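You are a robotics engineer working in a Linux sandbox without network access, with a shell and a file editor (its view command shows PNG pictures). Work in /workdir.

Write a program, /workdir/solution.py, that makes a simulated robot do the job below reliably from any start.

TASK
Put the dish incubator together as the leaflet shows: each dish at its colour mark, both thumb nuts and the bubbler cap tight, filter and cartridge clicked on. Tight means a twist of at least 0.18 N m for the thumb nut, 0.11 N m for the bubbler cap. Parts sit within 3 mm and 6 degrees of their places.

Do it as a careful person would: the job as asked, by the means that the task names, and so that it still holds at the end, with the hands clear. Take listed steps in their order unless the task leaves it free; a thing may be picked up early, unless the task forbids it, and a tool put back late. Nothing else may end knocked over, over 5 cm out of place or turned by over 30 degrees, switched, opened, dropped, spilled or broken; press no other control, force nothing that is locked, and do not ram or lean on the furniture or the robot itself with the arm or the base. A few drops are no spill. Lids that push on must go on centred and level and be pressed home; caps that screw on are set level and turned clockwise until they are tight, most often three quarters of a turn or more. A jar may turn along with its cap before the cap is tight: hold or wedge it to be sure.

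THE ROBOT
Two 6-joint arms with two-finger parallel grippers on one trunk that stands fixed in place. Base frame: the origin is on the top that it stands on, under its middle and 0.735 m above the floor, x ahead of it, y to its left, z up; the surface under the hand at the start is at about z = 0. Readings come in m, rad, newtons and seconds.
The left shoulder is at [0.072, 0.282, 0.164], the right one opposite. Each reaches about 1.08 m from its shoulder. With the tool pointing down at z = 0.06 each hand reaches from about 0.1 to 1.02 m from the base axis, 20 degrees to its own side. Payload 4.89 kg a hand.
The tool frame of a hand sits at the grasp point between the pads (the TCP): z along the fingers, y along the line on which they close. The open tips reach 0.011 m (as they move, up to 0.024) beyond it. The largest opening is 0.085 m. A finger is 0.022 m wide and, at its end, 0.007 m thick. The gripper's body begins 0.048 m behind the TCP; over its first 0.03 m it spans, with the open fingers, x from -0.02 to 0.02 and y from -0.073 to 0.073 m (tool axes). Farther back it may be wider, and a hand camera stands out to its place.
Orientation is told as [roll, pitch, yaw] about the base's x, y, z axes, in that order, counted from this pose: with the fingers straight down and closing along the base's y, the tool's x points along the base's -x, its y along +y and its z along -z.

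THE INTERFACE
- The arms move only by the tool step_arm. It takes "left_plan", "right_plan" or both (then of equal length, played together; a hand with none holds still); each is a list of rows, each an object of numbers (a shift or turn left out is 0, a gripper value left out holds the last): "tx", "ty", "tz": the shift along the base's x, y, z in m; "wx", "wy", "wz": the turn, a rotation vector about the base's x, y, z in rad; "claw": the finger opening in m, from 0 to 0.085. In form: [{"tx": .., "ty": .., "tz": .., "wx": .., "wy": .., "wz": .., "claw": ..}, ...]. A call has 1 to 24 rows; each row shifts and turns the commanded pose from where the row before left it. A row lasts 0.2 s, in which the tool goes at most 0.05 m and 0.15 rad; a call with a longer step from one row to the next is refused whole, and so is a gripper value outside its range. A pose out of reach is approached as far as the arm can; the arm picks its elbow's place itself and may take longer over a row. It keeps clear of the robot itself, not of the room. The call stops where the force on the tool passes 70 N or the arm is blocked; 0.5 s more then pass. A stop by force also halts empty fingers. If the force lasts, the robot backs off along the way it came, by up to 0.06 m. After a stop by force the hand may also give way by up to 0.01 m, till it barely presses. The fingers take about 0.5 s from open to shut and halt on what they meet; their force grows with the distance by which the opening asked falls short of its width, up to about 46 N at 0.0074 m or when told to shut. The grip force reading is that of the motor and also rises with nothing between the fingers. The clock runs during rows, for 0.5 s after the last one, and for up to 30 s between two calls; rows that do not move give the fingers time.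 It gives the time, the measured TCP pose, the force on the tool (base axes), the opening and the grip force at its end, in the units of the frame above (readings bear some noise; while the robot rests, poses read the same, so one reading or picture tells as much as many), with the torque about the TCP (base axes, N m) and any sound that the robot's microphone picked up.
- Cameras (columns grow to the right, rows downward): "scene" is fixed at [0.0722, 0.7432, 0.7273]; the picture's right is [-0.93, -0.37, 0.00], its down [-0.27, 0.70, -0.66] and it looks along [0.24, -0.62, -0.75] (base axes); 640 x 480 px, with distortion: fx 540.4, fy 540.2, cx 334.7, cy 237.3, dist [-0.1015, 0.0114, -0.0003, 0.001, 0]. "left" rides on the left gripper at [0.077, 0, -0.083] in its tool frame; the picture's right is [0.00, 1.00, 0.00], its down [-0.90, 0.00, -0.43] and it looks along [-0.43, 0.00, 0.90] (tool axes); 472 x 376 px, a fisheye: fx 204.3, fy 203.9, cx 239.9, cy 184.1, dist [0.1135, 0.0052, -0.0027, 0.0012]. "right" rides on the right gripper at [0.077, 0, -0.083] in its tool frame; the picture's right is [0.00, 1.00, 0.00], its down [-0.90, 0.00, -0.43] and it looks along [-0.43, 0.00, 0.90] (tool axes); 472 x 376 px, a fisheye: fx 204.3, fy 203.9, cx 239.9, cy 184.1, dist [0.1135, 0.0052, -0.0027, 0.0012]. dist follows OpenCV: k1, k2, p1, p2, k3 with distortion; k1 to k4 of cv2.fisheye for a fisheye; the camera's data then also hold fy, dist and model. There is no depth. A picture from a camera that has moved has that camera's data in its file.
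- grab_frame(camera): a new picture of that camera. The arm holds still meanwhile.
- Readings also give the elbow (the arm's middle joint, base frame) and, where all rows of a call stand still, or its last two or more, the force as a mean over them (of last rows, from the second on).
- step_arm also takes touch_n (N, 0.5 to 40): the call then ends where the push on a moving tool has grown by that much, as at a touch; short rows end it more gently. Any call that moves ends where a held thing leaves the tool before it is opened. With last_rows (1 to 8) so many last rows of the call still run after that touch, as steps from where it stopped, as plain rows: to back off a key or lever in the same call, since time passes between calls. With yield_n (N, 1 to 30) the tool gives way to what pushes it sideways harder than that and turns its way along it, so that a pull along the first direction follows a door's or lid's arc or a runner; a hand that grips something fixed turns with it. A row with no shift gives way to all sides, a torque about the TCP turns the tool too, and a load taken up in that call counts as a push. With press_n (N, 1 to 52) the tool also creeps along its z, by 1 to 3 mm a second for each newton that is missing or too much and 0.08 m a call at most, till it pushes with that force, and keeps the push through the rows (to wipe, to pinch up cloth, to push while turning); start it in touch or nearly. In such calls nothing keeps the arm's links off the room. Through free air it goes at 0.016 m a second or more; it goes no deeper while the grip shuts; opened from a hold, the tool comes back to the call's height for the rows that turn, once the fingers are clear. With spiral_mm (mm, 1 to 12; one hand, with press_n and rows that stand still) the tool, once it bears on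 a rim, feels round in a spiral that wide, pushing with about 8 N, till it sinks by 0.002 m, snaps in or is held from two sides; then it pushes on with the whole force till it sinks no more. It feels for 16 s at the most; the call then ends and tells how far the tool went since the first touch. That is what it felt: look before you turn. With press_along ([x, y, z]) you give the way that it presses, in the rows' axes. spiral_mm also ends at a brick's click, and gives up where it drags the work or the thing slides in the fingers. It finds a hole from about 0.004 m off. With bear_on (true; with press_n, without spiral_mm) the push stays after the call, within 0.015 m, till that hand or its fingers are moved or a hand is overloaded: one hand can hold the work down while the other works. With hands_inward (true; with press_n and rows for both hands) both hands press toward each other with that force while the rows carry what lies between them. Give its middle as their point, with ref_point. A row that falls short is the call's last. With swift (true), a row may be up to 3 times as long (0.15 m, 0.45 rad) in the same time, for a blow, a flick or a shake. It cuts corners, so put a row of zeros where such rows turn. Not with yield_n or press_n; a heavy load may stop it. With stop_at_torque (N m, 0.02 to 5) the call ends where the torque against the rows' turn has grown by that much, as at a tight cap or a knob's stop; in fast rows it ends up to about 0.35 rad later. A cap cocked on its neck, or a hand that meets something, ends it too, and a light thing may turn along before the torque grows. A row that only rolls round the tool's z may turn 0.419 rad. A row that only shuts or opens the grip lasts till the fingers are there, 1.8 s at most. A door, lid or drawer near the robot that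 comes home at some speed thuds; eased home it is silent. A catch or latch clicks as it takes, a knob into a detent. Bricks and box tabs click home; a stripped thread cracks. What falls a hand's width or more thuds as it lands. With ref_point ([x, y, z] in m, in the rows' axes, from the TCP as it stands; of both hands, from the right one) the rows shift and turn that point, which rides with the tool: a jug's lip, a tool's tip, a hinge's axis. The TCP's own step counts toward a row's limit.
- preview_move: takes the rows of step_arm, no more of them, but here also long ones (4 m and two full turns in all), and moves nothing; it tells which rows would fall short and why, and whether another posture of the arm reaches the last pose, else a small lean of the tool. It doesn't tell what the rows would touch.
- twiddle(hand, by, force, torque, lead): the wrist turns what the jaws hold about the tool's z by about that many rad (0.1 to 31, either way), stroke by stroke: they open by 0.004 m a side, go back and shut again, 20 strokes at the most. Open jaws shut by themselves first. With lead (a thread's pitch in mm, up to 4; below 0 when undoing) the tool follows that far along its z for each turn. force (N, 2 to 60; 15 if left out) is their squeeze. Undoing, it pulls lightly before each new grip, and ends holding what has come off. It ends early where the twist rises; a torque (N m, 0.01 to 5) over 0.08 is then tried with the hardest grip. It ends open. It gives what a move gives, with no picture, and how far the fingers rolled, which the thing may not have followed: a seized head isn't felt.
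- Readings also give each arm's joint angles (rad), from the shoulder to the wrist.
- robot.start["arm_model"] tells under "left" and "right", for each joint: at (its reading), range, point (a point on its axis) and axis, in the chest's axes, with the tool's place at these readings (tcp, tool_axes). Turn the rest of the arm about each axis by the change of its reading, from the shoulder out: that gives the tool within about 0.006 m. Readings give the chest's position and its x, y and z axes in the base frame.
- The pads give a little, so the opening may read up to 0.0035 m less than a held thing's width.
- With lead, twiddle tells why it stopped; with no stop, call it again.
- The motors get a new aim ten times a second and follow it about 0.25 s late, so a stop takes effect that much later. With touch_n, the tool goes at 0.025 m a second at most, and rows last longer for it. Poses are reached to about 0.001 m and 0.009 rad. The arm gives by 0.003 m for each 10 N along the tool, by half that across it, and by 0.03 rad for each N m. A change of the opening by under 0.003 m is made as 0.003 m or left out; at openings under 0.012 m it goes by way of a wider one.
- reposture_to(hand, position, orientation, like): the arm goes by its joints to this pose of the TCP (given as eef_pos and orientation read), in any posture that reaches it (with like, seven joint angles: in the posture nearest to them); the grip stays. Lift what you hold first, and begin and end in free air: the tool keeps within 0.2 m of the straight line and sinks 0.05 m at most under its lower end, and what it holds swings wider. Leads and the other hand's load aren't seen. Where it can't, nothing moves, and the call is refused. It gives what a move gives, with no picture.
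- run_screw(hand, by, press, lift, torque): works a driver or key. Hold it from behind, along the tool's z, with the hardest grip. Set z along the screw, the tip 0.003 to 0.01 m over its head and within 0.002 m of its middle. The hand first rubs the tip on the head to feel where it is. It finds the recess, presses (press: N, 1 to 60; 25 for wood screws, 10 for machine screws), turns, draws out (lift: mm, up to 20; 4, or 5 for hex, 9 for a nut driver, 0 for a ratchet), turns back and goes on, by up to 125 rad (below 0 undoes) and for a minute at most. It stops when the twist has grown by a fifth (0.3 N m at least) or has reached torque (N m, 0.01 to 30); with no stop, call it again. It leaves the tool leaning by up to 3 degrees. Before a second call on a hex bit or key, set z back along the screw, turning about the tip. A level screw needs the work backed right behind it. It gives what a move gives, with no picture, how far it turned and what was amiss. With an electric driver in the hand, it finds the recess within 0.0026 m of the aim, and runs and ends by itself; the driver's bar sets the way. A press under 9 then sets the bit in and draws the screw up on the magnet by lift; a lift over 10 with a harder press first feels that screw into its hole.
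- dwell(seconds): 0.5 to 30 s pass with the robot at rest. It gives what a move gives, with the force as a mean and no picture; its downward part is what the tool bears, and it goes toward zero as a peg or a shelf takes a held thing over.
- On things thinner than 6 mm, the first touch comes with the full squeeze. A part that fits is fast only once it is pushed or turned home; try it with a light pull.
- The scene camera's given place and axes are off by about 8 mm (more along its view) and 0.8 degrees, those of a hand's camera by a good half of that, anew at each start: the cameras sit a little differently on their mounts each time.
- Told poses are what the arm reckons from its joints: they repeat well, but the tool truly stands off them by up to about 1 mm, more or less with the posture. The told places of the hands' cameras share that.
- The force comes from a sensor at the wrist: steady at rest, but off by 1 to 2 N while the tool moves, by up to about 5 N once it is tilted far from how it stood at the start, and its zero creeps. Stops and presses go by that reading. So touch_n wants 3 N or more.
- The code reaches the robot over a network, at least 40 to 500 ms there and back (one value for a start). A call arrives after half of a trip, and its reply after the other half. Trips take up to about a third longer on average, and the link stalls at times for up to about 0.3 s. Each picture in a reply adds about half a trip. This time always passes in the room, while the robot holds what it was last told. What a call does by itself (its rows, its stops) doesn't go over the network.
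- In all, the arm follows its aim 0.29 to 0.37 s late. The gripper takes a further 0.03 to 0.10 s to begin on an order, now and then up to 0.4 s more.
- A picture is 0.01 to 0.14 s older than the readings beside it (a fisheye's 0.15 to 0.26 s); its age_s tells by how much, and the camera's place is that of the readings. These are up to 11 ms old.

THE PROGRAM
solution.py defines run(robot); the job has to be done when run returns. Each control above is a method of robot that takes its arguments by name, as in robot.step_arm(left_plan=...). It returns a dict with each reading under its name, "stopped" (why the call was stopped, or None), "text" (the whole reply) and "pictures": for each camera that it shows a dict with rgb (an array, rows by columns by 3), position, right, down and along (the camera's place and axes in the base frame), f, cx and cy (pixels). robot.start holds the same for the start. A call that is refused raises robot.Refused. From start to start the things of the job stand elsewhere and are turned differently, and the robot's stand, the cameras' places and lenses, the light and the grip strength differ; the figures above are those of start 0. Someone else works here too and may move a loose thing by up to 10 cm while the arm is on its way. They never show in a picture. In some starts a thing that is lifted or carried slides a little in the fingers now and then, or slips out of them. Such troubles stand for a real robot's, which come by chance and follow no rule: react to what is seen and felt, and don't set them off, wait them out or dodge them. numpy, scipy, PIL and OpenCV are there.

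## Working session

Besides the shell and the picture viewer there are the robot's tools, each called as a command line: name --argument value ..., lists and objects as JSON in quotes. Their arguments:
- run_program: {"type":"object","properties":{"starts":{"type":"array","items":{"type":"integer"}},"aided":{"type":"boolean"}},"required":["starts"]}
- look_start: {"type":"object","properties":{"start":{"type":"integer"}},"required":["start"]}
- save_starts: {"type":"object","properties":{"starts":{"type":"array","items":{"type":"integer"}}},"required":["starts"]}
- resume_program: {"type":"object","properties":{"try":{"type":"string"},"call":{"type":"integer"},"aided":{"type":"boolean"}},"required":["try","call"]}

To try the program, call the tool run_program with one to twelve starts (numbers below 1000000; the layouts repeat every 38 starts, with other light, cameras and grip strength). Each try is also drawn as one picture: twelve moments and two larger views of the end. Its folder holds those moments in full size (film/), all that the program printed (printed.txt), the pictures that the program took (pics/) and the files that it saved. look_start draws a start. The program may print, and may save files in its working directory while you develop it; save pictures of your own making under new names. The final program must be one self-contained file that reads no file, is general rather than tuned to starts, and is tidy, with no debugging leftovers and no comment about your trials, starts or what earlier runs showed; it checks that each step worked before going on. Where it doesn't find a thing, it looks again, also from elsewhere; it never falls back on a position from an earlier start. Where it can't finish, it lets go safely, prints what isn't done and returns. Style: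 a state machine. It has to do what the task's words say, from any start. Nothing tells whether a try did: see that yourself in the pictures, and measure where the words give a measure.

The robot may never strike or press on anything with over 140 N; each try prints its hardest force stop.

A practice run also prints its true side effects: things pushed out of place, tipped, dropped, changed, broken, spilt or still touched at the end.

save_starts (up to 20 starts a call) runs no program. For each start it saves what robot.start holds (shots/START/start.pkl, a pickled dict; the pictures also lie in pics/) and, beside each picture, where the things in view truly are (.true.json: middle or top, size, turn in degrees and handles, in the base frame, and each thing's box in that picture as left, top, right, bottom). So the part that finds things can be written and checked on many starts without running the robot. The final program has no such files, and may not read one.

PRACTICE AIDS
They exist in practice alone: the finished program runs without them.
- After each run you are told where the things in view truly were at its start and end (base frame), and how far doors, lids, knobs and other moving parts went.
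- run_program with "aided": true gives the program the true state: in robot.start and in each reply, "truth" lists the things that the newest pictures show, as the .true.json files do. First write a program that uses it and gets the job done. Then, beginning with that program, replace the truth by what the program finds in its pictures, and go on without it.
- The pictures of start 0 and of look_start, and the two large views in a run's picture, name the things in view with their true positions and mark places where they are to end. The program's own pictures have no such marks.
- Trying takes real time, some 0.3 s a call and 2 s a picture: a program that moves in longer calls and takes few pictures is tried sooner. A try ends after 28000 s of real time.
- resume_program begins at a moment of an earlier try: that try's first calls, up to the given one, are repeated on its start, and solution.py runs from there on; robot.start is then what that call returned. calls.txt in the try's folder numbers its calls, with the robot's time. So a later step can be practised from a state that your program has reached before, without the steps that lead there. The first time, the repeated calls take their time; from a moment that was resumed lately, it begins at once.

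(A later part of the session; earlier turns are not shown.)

```bash
cd /workdir && cat src/p4_arms.py src/p5_world.py
```

```text
# ---------------------------------------------------------------- the arms

MOST_ROWS = 24
HOVER = 0.06


class Trouble(Exception):
    """A step did not go as it should; it may be tried again."""


def beads(start, end, radius, count):
    """A link as a row of spheres: x, y, z and radius."""
    return np.c_[np.linspace(start, end, count), np.full(count, radius)]


def gap_between(first, second):
    return (length(first[:, None, :3] - second[None, :, :3]) - first[:, 3:] - second[:, 3]).min()


def line(start, goal, step=0.045):
    """Poses one row apart on the straight way from start to goal, without start."""
    shift, swing = goal[:3, 3] - start[:3, 3], rotvec(goal[:3, :3] @ start[:3, :3].T)
    count = int(max(length(shift) / step, length(swing) / 0.14)) + 1
    return [rigid(start[:3, 3] + share * shift, turn(share * swing) @ start[:3, :3])
            for share in np.arange(1, count + 1) / count]


def rows_through(poses):
    steps = [np.r_[after[:3, 3] - before[:3, 3], rotvec(after[:3, :3] @ before[:3, :3].T)]
             for before, after in zip(poses, poses[1:])]
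    return [dict(zip(("tx", "ty", "tz", "wx", "wy", "wz"), step.tolist())) for step in steps]


class Link:
    """The robot and its latest readings."""

    def __init__(self, robot):
        self.robot, self.reading, self.sounds = robot, dict(robot.start), ""

    def call(self, control, **arguments):
        try:
            reply = getattr(self.robot, control)(**arguments)
        except self.robot.Refused as refusal:
            raise Trouble(f"{control} was refused: {refusal}") from refusal
        self.reading.update(reply)
        self.sounds += str(reply.get("heard", ""))
        return reply


class Arm:
    """One arm: its geometry, its readings and its moves."""

    UPPER, FORE, SIDESTEP, WRIST, HAND = 0.425, 0.392, 0.134, 0.1, 0.242
    ROLL_LIMIT, ELBOW_ROOM = 2.85, 0.31

    def __init__(self, link, side):
        self.link, self.side = link, side
        self.mirror = -1 if side == "left" else 1
        self.shoulder = np.add(link.robot.start["arm_model"][side]["point"][0], link.reading["chest position"])
        self.camera = Camera()
        self.rest = rigid(self.shoulder + (0.27, 0.2 * self.mirror, 0.456), DOWN)

    @property
    def pose(self):
        rotation = Rotation.from_euler("xyz", self.read("orientation")).as_matrix()
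        return rigid(self.read("eef_pos"), rotation @ DOWN)

    @property
    def opening(self):
        return float(self.read("grip_width"))

    def read(self, name):
        return np.array(self.link.reading[f"{self.side}_{name}"])

    def pan(self, tool):
        """The direction of the arm's plane."""
        wrist = tool[:3, 3] - self.HAND * tool[:3, 2] - self.shoulder
        offset = np.arcsin(min(1, self.SIDESTEP / length(wrist[:2])))
        return np.arctan2(wrist[1], wrist[0]) - self.mirror * offset

    def links(self, tool):
        """Spheres that cover the arm's inner and outer links, and the room left to its limits."""
        pan, along = self.pan(tool), tool[:3, 2]
        out = np.array([np.cos(pan), np.sin(pan), 0])
        across = np.cross(Z, out)
        inward = self.mirror * across
        wrist = tool[:3, 3] - self.HAND * along
        offset = np.cross(along, across)
        knuckle = wrist - self.WRIST * unit(offset)
        span = np.array([(knuckle - self.shoulder) @ out, knuckle[2] - self.shoulder[2]])
        reach = length(span)
        cosine = (self.UPPER ** 2 + reach ** 2 - self.FORE ** 2) / (2 * self.UPPER * reach)
        rise = np.arctan2(span[1], span[0]) + np.arccos(np.clip(cosine, -1, 1))
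        elbow = self.shoulder + self.UPPER * (np.cos(rise) * out + np.sin(rise) * Z)
        step = self.SIDESTEP * inward
        inner = np.vstack([beads(self.shoulder * (1, 1, 0), self.shoulder, 0.065, 4),
                           beads(self.shoulder, self.shoulder + 1.1 * step, 0.06, 4),
                           beads(self.shoulder + step, elbow + step, 0.052, 11)])
        outer = np.vstack([beads(elbow + step, elbow, 0.065, 3), beads(elbow, knuckle - step, 0.048, 10),
                           beads(knuckle - step, knuckle - step / 2, 0.066, 2), beads(knuckle, wrist, 0.052, 3),
                           beads(wrist - 0.015 * along, wrist + 0.12 * along, 0.044, 4)])
        roll = angle_between(tool[:3, 0], -unit(offset))
        room = min(reach - 0.157, 0.8 - reach, span[0] - 0.02, length(offset) - 0.4, (self.ROLL_LIMIT - roll) / 4,
                   (0.75 - unit(offset)[2]) / 4)
        return inner, outer, room

    def sweep(self, start, goal):
        """A way across that stays clear of the arm's own foot and keeps the wrist's roll in range."""
        def angles(tool):
            yaw, lean = yaw_and_lean(tool)
            return np.r_[self.pan(tool) + wrap(yaw - self.pan(tool)), lean]

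        def pushed_out(position):
            offset = (position - self.shoulder) * (1, 1, 0)
            return position + unit(offset) * max(0, self.ELBOW_ROOM - length(offset))

        first, last = angles(start), angles(goal)
        here, there = pushed_out(start[:3, 3]), pushed_out(goal[:3, 3])
        count = int(max(length(there - here) / 0.04, length(last - first) / 0.13)) + 1
        corners = [start]
        for share in np.arange(count + 1) / count:
            between = first + share * (last - first)
            corners.append(rigid(pushed_out(here + share * (there - here)), attitude(between[0], between[1:])))
        corners.append(goal)
        return [pose for before, after in zip(corners, corners[1:]) if not np.allclose(before, after)
                for pose in line(before, after)]

    def reaches(self, way):
        """Ask the robot whether it can follow this way."""
        poses = [self.pose, *way]
        picks = np.unique(np.linspace(0, len(way), MOST_ROWS + 1).round().astype(int))
        reply = self.link.call("preview_move", **{self.side + "_plan": rows_through([poses[i] for i in picks])})
        return "fall short" not in reply["text"]

    def step(self, rows, **options):
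        """Play rows. Returns why they were stopped, if they were."""
        for first in range(0, len(rows), MOST_ROWS):
            plan = {self.side + "_plan": rows[first:first + MOST_ROWS]}
            stopped = self.link.call("step_arm", **plan, **options)["stopped"]
            if stopped:
                return stopped
        return None

    def follow(self, way):
        """Go through free air, and make sure that the way's end was reached."""
        goal = way[-1]
        for _ in range(3):
            stopped = self.step(rows_through([self.pose, *way]) + [{}])
            miss = length(self.pose[:3, 3] - goal[:3, 3])
            if stopped or miss > 20 * MM:
                break
            if miss < 1.5 * MM:
                return
            way = line(self.pose, goal)
        if stopped or miss > 4 * MM:
            raise Trouble(f"the {self.side} hand did not get where it was sent: {stopped or 'out of reach'}")

    def move(self, goal, step=0.045):
        self.follow(line(self.pose, goal, step))

    def feel(self, goal, force=4, step=1.2 * MM):
        """Creep toward goal. Returns whether something was touched on the way."""
        return self.step(rows_through([self.pose, *line(self.pose, goal, step)]), touch_n=force) is not None

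    def lower(self, goal):
        """Come down between things, and stop at any touch."""
        if self.feel(goal, 6, 4 * MM):
            raise Trouble(f"the {self.side} hand met something on its way down")

    def rise(self, height=HOVER):
        self.move(shifted(self.pose, height * Z), 0.025)

    def press(self, force, rows, **options):
        self.step([{}] * rows, press_n=force, press_along=[0, 0, -1], **options)

    def ease_off(self):
        """Take away the push that a press leaves behind."""
        if self.read("contact_force")[2] > 7:
            self.feel(shifted(self.pose, 12 * MM * Z), step=0.5 * MM)

    def set_fingers(self, opening):
        if abs(opening - self.opening) > 1.5 * MM:
            self.step([{"claw": float(np.clip(opening, 0, WIDE_OPEN))}, {}, {}])

    def holds(self, handle):
        return abs(self.opening - handle.width) < 2.5 * MM

    def picture(self, other):
        picture = self.link.call("grab_frame", camera=self.side)["pictures"][self.side]
        body = np.vstack([self.links(self.pose)[0], *other.links(other.pose)[:2]])
        return View(picture, self.camera, self.pose, self.opening, body)


# ---------------------------------------------------------------- the bench, ways over it and grasps

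CRUISE = 0.09
LEAST_GAP = 1 * MM
LEANS = np.array([0, 15, 30, 45, 60, 75, 90]) * DEG


def on_table(point):
    return point[0] > 0.15


def distance_to(view, part, pose):
    return length(view.eye - carry(pose, part.shown[0].centre))


class Item:
    """A part of the kit where it was last seen, and the view that showed it there."""

    def __init__(self, part, pose, view=None):
        self.part, self.pose, self.view = part, pose, view
        self.distance = distance_to(view, part, pose) if view else np.inf
        self.seated = False

    @property
    def key(self):
        """The middle of the solid that it is known by."""
        return carry(self.pose, self.part.shown[0].centre)


@dataclass
class Stance:
    """Where the hand stands to take or leave an item, and how much room it has there."""

    cost: float
    gap: float
    opening: float
    tool: np.ndarray


@dataclass
class Grasp:
    """How an arm takes an item and sets it down. hold is the item's pose in the tool's frame."""

    arm: Arm
    item: Item
    handle: Handle
    hold: np.ndarray
    pick: Stance = None
    place: Stance = None


class World:
    """All that the arms have to keep clear of."""

    def __init__(self, arms):
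        self.arms, self.items = arms, []
        self.base = self.bench = None
        self.leaflet_shift = 0.0

    def other(self, arm):
        return self.arms[1 - self.arms.index(arm)]

    def on_base(self, place, height=0.0, yaw=0.0):
        """A pose on the incubator, from a place in mm."""
        return self.base @ rigid((place[0] * MM, place[1] * MM, height), turn(yaw * Z))

    def missing(self):
        """The parts of the kit whose places are not known."""
        parts = list(KIT)
        for item in self.items:
            parts.remove(item.part)
        return parts

    def loose(self, part):
        return [item for item in self.items if item.part is part and not item.seated]

    def tops(self):
        """The level faces that something may rest on, the highest first: height, solid and pose."""
        faces = [(item.part.solids[-1], item.pose) for item in self.items if item.seated and item.part.sides == 2]
        faces += [(HOUSING, self.base), (BOARD, self.bench), (TABLE, self.bench)]
        tops = [(carry(pose, solid.centre)[2] + solid.half[2], solid, pose) for solid, pose in faces]
        return sorted(tops, key=lambda top: -top[0])

    def floor(self, point):
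        """The height of the face under this point."""
        return next((height for height, solid, pose in self.tops()
                     if solid.distance(carry(inverse(pose), (*point[:2], height - MM))) <= 6 * MM), 0)

    def obstacles(self, without=None):
        fixed = [(BASE, self.base), *((thing, self.bench) for thing in (BENCH, *FIXTURES))]
        return fixed + [(item.part, item.pose) for item in self.items if item is not without]

    @property
    def leaflet(self):
        return self.bench @ shifted(LEAFLET_POSE, self.leaflet_shift * Y)

    def surroundings(self):
        return [(LEAFLET, self.leaflet), (WALLS, self.bench), (MAST, np.eye(4))]

    @staticmethod
    def gaps(points, obstacles, radius=0.0, far=0.06):
        """For each obstacle, its distance from the nearest point, up to far."""
        found = np.full(len(obstacles), far)
        radius = np.broadcast_to(radius, len(points))
        for index, (thing, pose) in enumerate(obstacles):
            offset = points - carry(pose, thing.middle)
            near = np.einsum("ij,ij->i", offset, offset) < (thing.bound + radius + far) ** 2
            if near.any():
                found[index] = min(far, (thing.distance(carry(inverse(pose), points[near])) - radius[near]).min())
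        return found

    def arm_room(self, arm, tool, hand):
        """Room, less a margin, from the arm's limits, from itself, the resting arm and the surroundings."""
        inner, outer, room = arm.links(tool)
        if room < 0:
            return room
        hand = np.c_[hand[::5], np.zeros(len(hand[::5]))]
        other = self.other(arm)
        other_hand = beads(other.rest[:3, 3], carry(other.rest, (0.03, 0, -0.1)), 0.08, 2)
        moving = np.vstack([hand, outer])
        return min(room, gap_between(hand, inner) - 0.03,
                   gap_between(moving, np.vstack([*other.links(other.rest)[:2], other_hand])) - 0.012,
                   self.gaps(moving[:, :3], self.surroundings(), moving[:, 3]).min() - 0.012,
                   self.gaps(outer[:, :3], self.obstacles(), outer[:, 3]).min() - 0.015)

    def is_free(self, arm, tool, opening, load=None, margin=0.02):
        """Whether the hand, and what it carries, is well clear of everything at this pose."""
        points = carry(tool, hand_points(round(opening, 3)))
        if load:
            points = np.vstack([points, carry(tool @ load.hold, load.item.part.skin)])
        clear = points[:, 2].min() > CRUISE and self.gaps(points, self.obstacles(load and load.item)).min() > margin
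        return clear and self.arm_room(arm, tool, points) >= 0

    def route(self, arm, start, goal, opening, load=None):
        """The lowest free way that goes straight up, across and straight down; None without one."""
        for height in np.arange(0.11, 0.42, 0.03):
            above = [rigid((*pose[:2, 3], np.clip(pose[2, 3], height, max(height, 0.3))), pose[:3, :3])
                     for pose in (start, goal)]
            across = [above[0], *arm.sweep(*above)]
            if all(self.is_free(arm, tool, opening, load) for tool in across[::-1]):
                return line(start, above[0]) + across[1:] + line(above[1], goal)
        return None

    def vantage(self, arm, point, yaws, heights):
        """A way to a pose at which the arm's camera is over this point; None without one."""
        for height, yaw in itertools.product(heights, yaws):
            axes = attitude(yaw)
            tool = rigid((*(point - 0.75 * axes @ LENS)[:2], height), axes)
            way = self.is_free(arm, tool, WIDE_OPEN) and self.route(arm, arm.pose, tool, WIDE_OPEN)
            if way:
                return way
        return None

    def stance(self, grasp, gripping):
        """How the hand stands round its item at this pose, with the best opening; None without room."""
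        arm, width, tool = grasp.arm, grasp.handle.width, gripping @ inverse(grasp.hold)
        shut, others = carry(tool, hand_points(width)), self.obstacles(grasp.item)
        if arm.links(tool)[2] < 0 or self.gaps(shut, others, far=0.01).min() < LEAST_GAP:
            return None
        room = min(self.arm_room(arm, shifted(tool, rise * Z), shut + rise * Z) for rise in (0, HOVER, 2 * HOVER))
        if room < 0:
            return None
        roll = abs(wrap(yaw_and_lean(tool)[0] - arm.pan(tool)))
        awkward, options = 0.3 * np.exp(-room / 0.01) + 0.03 * roll + abs(tool[2, 1]), []
        for play in (10 * MM, 6.5 * MM, 4 * MM):
            opening = round(min(width + 2 * play, WIDE_OPEN), 3)
            points = carry(tool, hand_points(opening))
            points = points[points[:, 2] < 0.17]
            column = np.vstack([points + rise * Z for rise in (0, 0.012, 0.025, 0.045)])
            gaps = self.gaps(column, [*others, (grasp.item.part, gripping)], far=0.02)
            if gaps.min() > LEAST_GAP:
                options.append(Stance(np.exp(-gaps / (4 * MM)).sum() + awkward, gaps.min(), opening, tool))
            if gaps[:-1].min() > 2 * MM + play:
                break
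        return min(options, key=lambda option: option.cost, default=None)

    def best_stance(self, grasp, pose, most_lean=78 * DEG):
        """Of the turns about the item's axis that look alike, the one at which the hand stands best."""
        count, options = grasp.item.part.sides or 18, []
        if count > 4 and tilt(pose) > 10 * DEG:
            pose = rigid(pose[:3, 3], level_across(pose[:3, 2]))
        for angle in np.arange(count) * 2 * np.pi / count:
            gripping = pose @ rigid(rotation=turn(angle * Z))
            tool = gripping @ inverse(grasp.hold)
            if abs(tool[2, 1]) < 0.3 and angle_between(tool[:3, 2], -Z) < most_lean:
                options.append(self.stance(grasp, gripping))
        return min(filter(None, options), key=lambda option: option.cost, default=None)

    def grasps(self, item, handle, goal, arms):
        """Ways to take the item and set it at goal: the roomy and upright ones first."""
        def cost(grasp):
            return grasp.pick.cost + grasp.place.cost + 0.3 * arms.index(grasp.arm)

        tipped, tight = tilt(item.pose), []
        slides = (0, 2 * MM) if tipped < 30 * DEG else (0, 5 * MM, 9 * MM, -5 * MM)
        sizes = sorted(LEANS, key=lambda size: max(abs(tilt(goal) - size), abs(tipped - size)))
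        for slide, size in itertools.product(slides, sizes):
            found = []
            for arm, lean in itertools.product(arms, {size, -size}):
                grasp = Grasp(arm, item, handle, handle.hold(lean, tipped, slide))
                grasp.pick = self.best_stance(grasp, item.pose, 53 * DEG)
                grasp.place = grasp.pick and self.best_stance(grasp, goal)
                if grasp.place:
                    (found if min(grasp.pick.gap, grasp.place.gap) > 2.2 * MM else tight).append(grasp)
            yield from sorted(found, key=cost)
        yield from sorted(tight, key=cost)

    def detours(self, item, goal, arms):
        """Ways to move the item to a free spot from which it can be taken to goal."""
        part, lies = item.part, item.pose
        for handle in [part.handle, CAP_TUBE] if part is CAP else [part.handle]:
            if not any(self.grasps(item, handle, lies, arms)):
                continue
            for spot in itertools.islice(self.spots(item, (item.key + goal[:3, 3]) / 2), 60):
                item.pose = spot
                onward = next(self.grasps(item, part.handle, goal, arms), None)
                item.pose = lies
                if onward and onward.pick.cost + onward.place.cost < 1.5:
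                    yield from itertools.islice(self.grasps(item, handle, spot, arms), 2)

    def spots(self, item, near):
        """Poses in which the item could rest, clear of all else, on the board or the table."""
        part, others = item.part, self.obstacles(item)[:1] + self.obstacles(item)[2:] + self.surroundings()
        rotations = [turn(yaw * DEG * Z) @ turn(90 * DEG * X) for yaw in range(0, 360, 45)] if part is CAP else [
            self.base[:3, :3] @ turn(yaw * DEG * Z) for yaw in ((0, 90) if part.sides == 2 else (0,))]
        grid = itertools.product(np.arange(-200, 201, 40) * MM, np.arange(-480, 481, 40) * MM, [0])
        for point in sorted(carry(self.bench, list(grid)), key=lambda point: length(point - near)):
            for rotation in rotations:
                skin = (part.skin - part.middle) @ rotation.T + point
                floors = {self.floor(corner) for corner in skin[::5] + 0.5 * (skin[::5] - point)}
                if len(floors) == 1 and on_table(point):
                    rise = (max(floors) - skin[:, 2].min()) * Z
                    if self.gaps(skin + rise, others).min() > 0.035:
                        yield rigid(point + rise - rotation @ part.middle, rotation)
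```

```bash
cd /workdir && cat src/p3_vision.py
```

```text
# ---------------------------------------------------------------- pictures

CLEAR_PAINTS = ("glass", "water")
VIVID_PAINTS = (*COLOURS, "black")


def ramp(value, low, high):
    return np.clip((value - low) / (high - low), 0, 1)


def likeness(paint, colours):
    """How far white-balanced colours look like this paint, from 0 to 1."""
    red, green, blue = np.moveaxis(colours, -1, 0)
    top, low = colours.max(-1), colours.min(-1)
    scale = top + 0.06
    if paint == "red":
        return ramp((red - np.maximum(green, blue)) / scale, 0.28, 0.42)
    if paint == "green":
        return ramp((green - np.maximum(red, blue)) / scale, 0.10, 0.22)
    if paint == "blue":
        return ramp((blue - red) / scale, 0.25, 0.40) * ramp((blue - green) / scale, 0.08, 0.18)
    if paint == "yellow":
        return ramp((np.minimum(red, green) - blue) / scale, 0.17, 0.30)
    tint = (blue - red) / scale
    if paint == "black":
        return np.maximum(ramp(top, 0.2, 0.12), ramp(top, 0.55, 0.42) * ramp((top - low) / scale, 0.13, 0.07))
    if paint == "board":
        return ramp(top, 0.2, 0.3) * ramp(tint, 0.04, 0.09)
    if paint == "mat":
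        return ramp(top, 0.62, 0.45) * ramp(top - low, 0.16, 0.09)
    if paint == "white":
        return ramp(top, 0.3, 0.5) * ramp(tint, 0.12, 0.05) * ramp((top - low) / scale, 0.25, 0.15)
    least_tint = -0.02 if paint == "glass" else 0.03
    return ramp(top, 0.3, 0.5) * ramp(tint, least_tint, least_tint + 0.06) * ramp((top - low) / scale, 0.42, 0.32)


class Camera:
    """What has been learnt about a hand's camera: its mount's error and its white."""

    def __init__(self):
        self.error = np.zeros(9)  # shift, turn, then scale and centre of the lens
        self.white = None


class View:
    """One picture from a hand's camera."""

    def __init__(self, picture, camera, tool, opening, body=np.zeros((0, 4))):
        self.picture, self.camera, self.tool, self.body = picture, camera, tool, body
        axes = np.array([picture["right"], picture["down"], picture["along"]], float).T
        self.told = rigid(picture["position"], turn(rotvec(axes)))
        self.fingers = [(solid, tool) for solid in finger_solids(opening)]
        rgb = np.asarray(picture["rgb"], np.float32)
        if camera.white is None:
            camera.white = self.bench_white(rgb)
        self.image = rgb / camera.white
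        self.recalibrate()

    @staticmethod
    def bench_white(rgb):
        pixels = rgb[:len(rgb) // 2].reshape(-1, 3)
        level = pixels.min(1)
        low, high = np.percentile(level, [72, 92])
        return np.median(pixels[(level >= low) & (level <= high)], axis=0).astype(np.float32)

    def recalibrate(self):
        error, picture = self.camera.error, self.picture
        self.pose = self.told @ rigid(error[:3], turn(error[3:6]))
        self.eye = self.pose[:3, 3]
        self.focal = np.array([picture["f"], picture["fy"]]) * (1 + error[6])
        self.middle = np.array([picture["cx"], picture["cy"]]) - 0.5 + error[7:9] * picture["f"]

    def bend(self, angle):
        return angle * np.polyval([*self.picture["dist"][::-1], 1], angle ** 2)

    def project(self, points):
        local = (points - self.eye) @ self.pose[:3, :3]
        off_axis = length(local[..., :2]) + 1e-12
        bent = self.bend(np.arctan2(off_axis, local[..., 2]))
        return local[..., :2] * (bent / off_axis)[..., None] * self.focal + self.middle

    def ray(self, pixels):
        flat = (pixels - self.middle) / self.focal
        angles = np.linspace(0, 1.4, 200)
        angle = np.interp(length(flat), self.bend(angles), angles)[..., None]
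        return np.concatenate([unit(flat) * np.sin(angle), np.cos(angle)], -1) @ self.pose[:3, :3].T

    def at_height(self, pixels, height):
        rays = self.ray(pixels)
        return self.eye + rays * ((height - self.eye[2]) / np.minimum(rays[..., 2:], -0.05))

    def in_frame(self, pixels, margin=4):
        size = np.array(self.image.shape[1::-1])
        inside = ((pixels > margin) & (pixels < size - 1 - margin)).all(-1)
        return inside & (length(pixels - self.middle) < 0.51 * size[0] - margin)

    def colours(self, pixels):
        grid = pixels.reshape(len(pixels), -1, 2).astype(np.float32)
        sampled = cv2.remap(self.image, grid, None, cv2.INTER_CUBIC, borderMode=cv2.BORDER_REPLICATE)
        return sampled.reshape(*pixels.shape[:-1], 3)

    def paint_at(self, paint, points):
        return likeness(paint, self.colours(self.project(points)))

    def behind(self, points, screens):
        hidden = np.zeros(len(points), bool)
        for solid, pose in screens:
            back = inverse(pose)
            hidden |= solid.hides(carry(back, points), carry(back, self.eye))
        return hidden

    def sees(self, points, screens=()):
        """Which points are in the picture and not behind the fingers or a screen."""
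        return self.in_frame(self.project(points)) & ~self.behind(points, [*self.fingers, *screens])

    def blends(self, points, paint, screens):
        """Which points are seen against something of this paint."""
        alike = (paint, "hand", "mat") if paint == "black" else (paint,)
        backdrop = [screen for screen in [*self.fingers, *screens] if screen[0].paint in alike]
        return self.behind(2 * points - self.eye, backdrop)

    def off_sight_line(self, points, target):
        """How far points are from the line between the eye and target."""
        way, offsets = target - self.eye, points - self.eye
        return length(offsets - np.clip(offsets @ way / (way @ way), 0, 1)[..., None] * way)

    def may_matter(self, screen, part, pose):
        """Whether a screen may be in front of the part or right behind it."""
        solid, place = screen
        gap = self.off_sight_line(carry(place, solid.centre), 2 * carry(pose, part.middle) - self.eye)
        return gap < 1.5 * part.bound + length(solid.half)

    def shows_robot_at(self, point):
        return (self.off_sight_line(self.body[:, :3], point) < self.body[:, 3]).any()


# ---------------------------------------------------------------- fitting models to pictures

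PIXEL_NOISE = 0.8


class Edges:
    """A model's edge points in one view, each matched with an edge of the picture."""

    def __init__(self, solids, pose, view, reach, screens=()):
        eye = carry(inverse(pose), view.eye)
        groups = [solid.edges(eye) for solid in solids]
        owner = np.repeat(np.arange(len(solids)), [len(group) for group in groups])
        rows = np.vstack(groups)
        lifted = rows[:, :3] + 0.1 * MM * unit(eye - rows[:, :3])
        due = np.where(rows[:, 9], 0.1, np.where(rows[:, 10], 0.7, 1.0))
        for index, solid in enumerate(solids):
            if solid.paint in CLEAR_PAINTS:
                due[owner == index] *= 0.3
            else:
                due[(owner != index) & solid.hides(lifted, eye)] = 0
        seen = (due > 0) & view.sees(carry(pose, lifted), screens)
        beside = carry(pose, rows[:, :3] + 2 * MM * unit(rows[:, 6:9]))
        for index, solid in enumerate(solids):
            outline = seen & (owner == index) & ~rows[:, 9:].any(1)
            if solid.paint in VIVID_PAINTS and outline.any():
                due[outline] *= ~view.blends(beside[outline], solid.paint, screens)
        seen &= due > 0
        self.view, self.owner, self.local = view, owner[seen], rows[seen, :3]
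        self.due, self.due_hidden, self.leak = due[seen], due[~seen].sum(), 0
        self.normal, self.target, self.weight = np.zeros((0, 2)), np.zeros((0, 2)), np.zeros(0)
        if seen.any():
            self.match(solids, pose, rows[seen], reach)

    def match(self, solids, pose, rows, reach):
        """Search across each edge for the nearest step out of the solid's paint."""
        view = self.view
        pixels = view.project(carry(pose, self.local))
        tangent = unit(view.project(carry(pose, self.local + 0.1 * MM * rows[:, 3:6])) - pixels)
        outward = view.project(carry(pose, self.local + 0.1 * MM * rows[:, 6:9])) - pixels
        normal = tangent[:, ::-1] * (1, -1)
        normal *= np.sign((normal * outward).sum(1) + 1e-12)[:, None]
        pad = 4
        steps = np.arange(-round(2 * reach) - pad, round(2 * reach) + pad + 1) / 2
        line = pixels[:, None] + steps[:, None] * normal[:, None]
        profile = sum(view.colours(line + side * tangent[:, None]) for side in (-0.8, 0, 0.8)) / 3
        slope, level = length(np.gradient(profile ** 2, axis=1)), profile.mean((1, 2))[:, None]
        like = np.zeros_like(slope)
        for index in np.unique(self.owner):
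            like[self.owner == index] = likeness(solids[index].paint, profile[self.owner == index])
        inner, outer = like[:, :-2 * pad], like[:, 2 * pad:]
        before, peak, after = (slope[:, pad + k:slope.shape[1] - pad + k] for k in (-1, 0, 1))
        crease, hole = rows[:, 9:10] > 0, rows[:, 10:11] > 0
        vivid = np.array([solid.paint in VIVID_PAINTS for solid in solids])[self.owner, None] & ~crease & ~hole
        contrast = np.tanh(length(profile[:, :-2 * pad] - profile[:, 2 * pad:]) / (0.07 + 0.12 * level))
        merit = contrast * inner * np.where(crease, outer, 1 - np.where(vivid, 0.8, 0.4) * outer)
        self.leak = (like[:, -1:] * vivid).sum()
        merit *= (peak >= before) & (peak > after)
        steps = steps[pad:-pad]
        best = np.arange(len(rows)), (merit * np.exp(-0.5 * (steps / reach) ** 2)).argmax(1)
        curve = np.minimum(before - 2 * peak + after, -1e-9)[best]
        offset = steps[best[1]] + np.clip(0.25 * (before - after)[best] / curve, -0.25, 0.25)
        self.normal, self.target, self.weight = normal, pixels + offset[:, None] * normal, merit[best]

    def misses(self, pose):
        """Distances in pixels from the model's edge points to their matches."""
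        return ((self.view.project(carry(pose, self.local)) - self.target) * self.normal).sum(1)


def solve_step(misses, weight, offset, sigma, scale):
    """One robust Gauss-Newton step on offset, which is expected to be within sigma of zero."""
    now = misses(offset)
    slopes = np.stack([misses(offset + 1e-5 * axis) - now for axis in np.eye(len(offset))], 1) / 1e-5
    weight = weight / (1 + (now / scale) ** 2) / PIXEL_NOISE ** 2
    information = slopes.T @ (slopes * weight[:, None]) + np.diag(sigma ** -2.0)
    return offset - np.linalg.solve(information, slopes.T @ (weight * now) + offset / sigma ** 2)


def fit(solids, pose, views, sigma, reaches=(6, 4, 3, 2, 1.5, 1.5), screens=(), frame=np.eye(3)):
    """Move a model onto its edges in the views. Returns its pose and the share of edges matched.

    sigma tells how sure the given pose is: three shifts and three turns along frame's axes.
    With nine more values, the error of the views' camera is fitted as well.
    """
    pivot, camera = carry(pose, solids[0].centre), views[0].camera
    known_error = camera.error

    def moved(offset):
        if len(offset) > 6:
            camera.error = known_error + offset[6:]
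            for view in views:
                view.recalibrate()
        return rigid(pivot + frame @ offset[:3], turn(frame @ offset[3:6])) @ shifted(pose, -pivot)

    def misses(offset):
        placed = moved(offset)
        return np.concatenate([edges.misses(placed) for edges in found])

    offset = np.zeros(len(sigma))
    for reach in reaches:
        found = [Edges(solids, moved(offset), view, reach, screens) for view in views]
        weight = np.concatenate([edges.weight for edges in found])
        if len(weight) < 8:
            return pose, 0.0
        for scale in (reach / 2, reach / 4):
            offset = solve_step(misses, weight, offset, np.asarray(sigma), scale)
    due, hidden = np.concatenate([edges.due for edges in found]), sum(edges.due_hidden for edges in found)
    matched = due @ (weight * np.exp(-0.5 * (misses(offset) / PIXEL_NOISE) ** 2)) - sum(edges.leak for edges in found)
    return moved(offset), min(matched / due.sum(), (matched + 0.4 * hidden) / (due.sum() + hidden))


def appearance(part, pose, view, screens):
    """How much of the part's near side is in sight, and how much of that has the part's paints."""
    eye, facing, seen, painted = carry(inverse(pose), view.eye), 0, 1e-9, 0
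    for solid, (points, normals) in zip(part.shown, part.skins):
        points = points + 0.1 * MM * normals
        weight = np.maximum((unit(eye - points) * normals).sum(1), 0) ** 2
        for other in part.shown:
            if other is not solid:
                weight[other.hides(points, eye)] = 0
        points = carry(pose, points)
        facing += weight.sum()
        weight *= view.sees(points, screens)
        seen += weight.sum()
        painted += weight @ view.paint_at(solid.paint, points)
    return seen / facing, painted / seen
```

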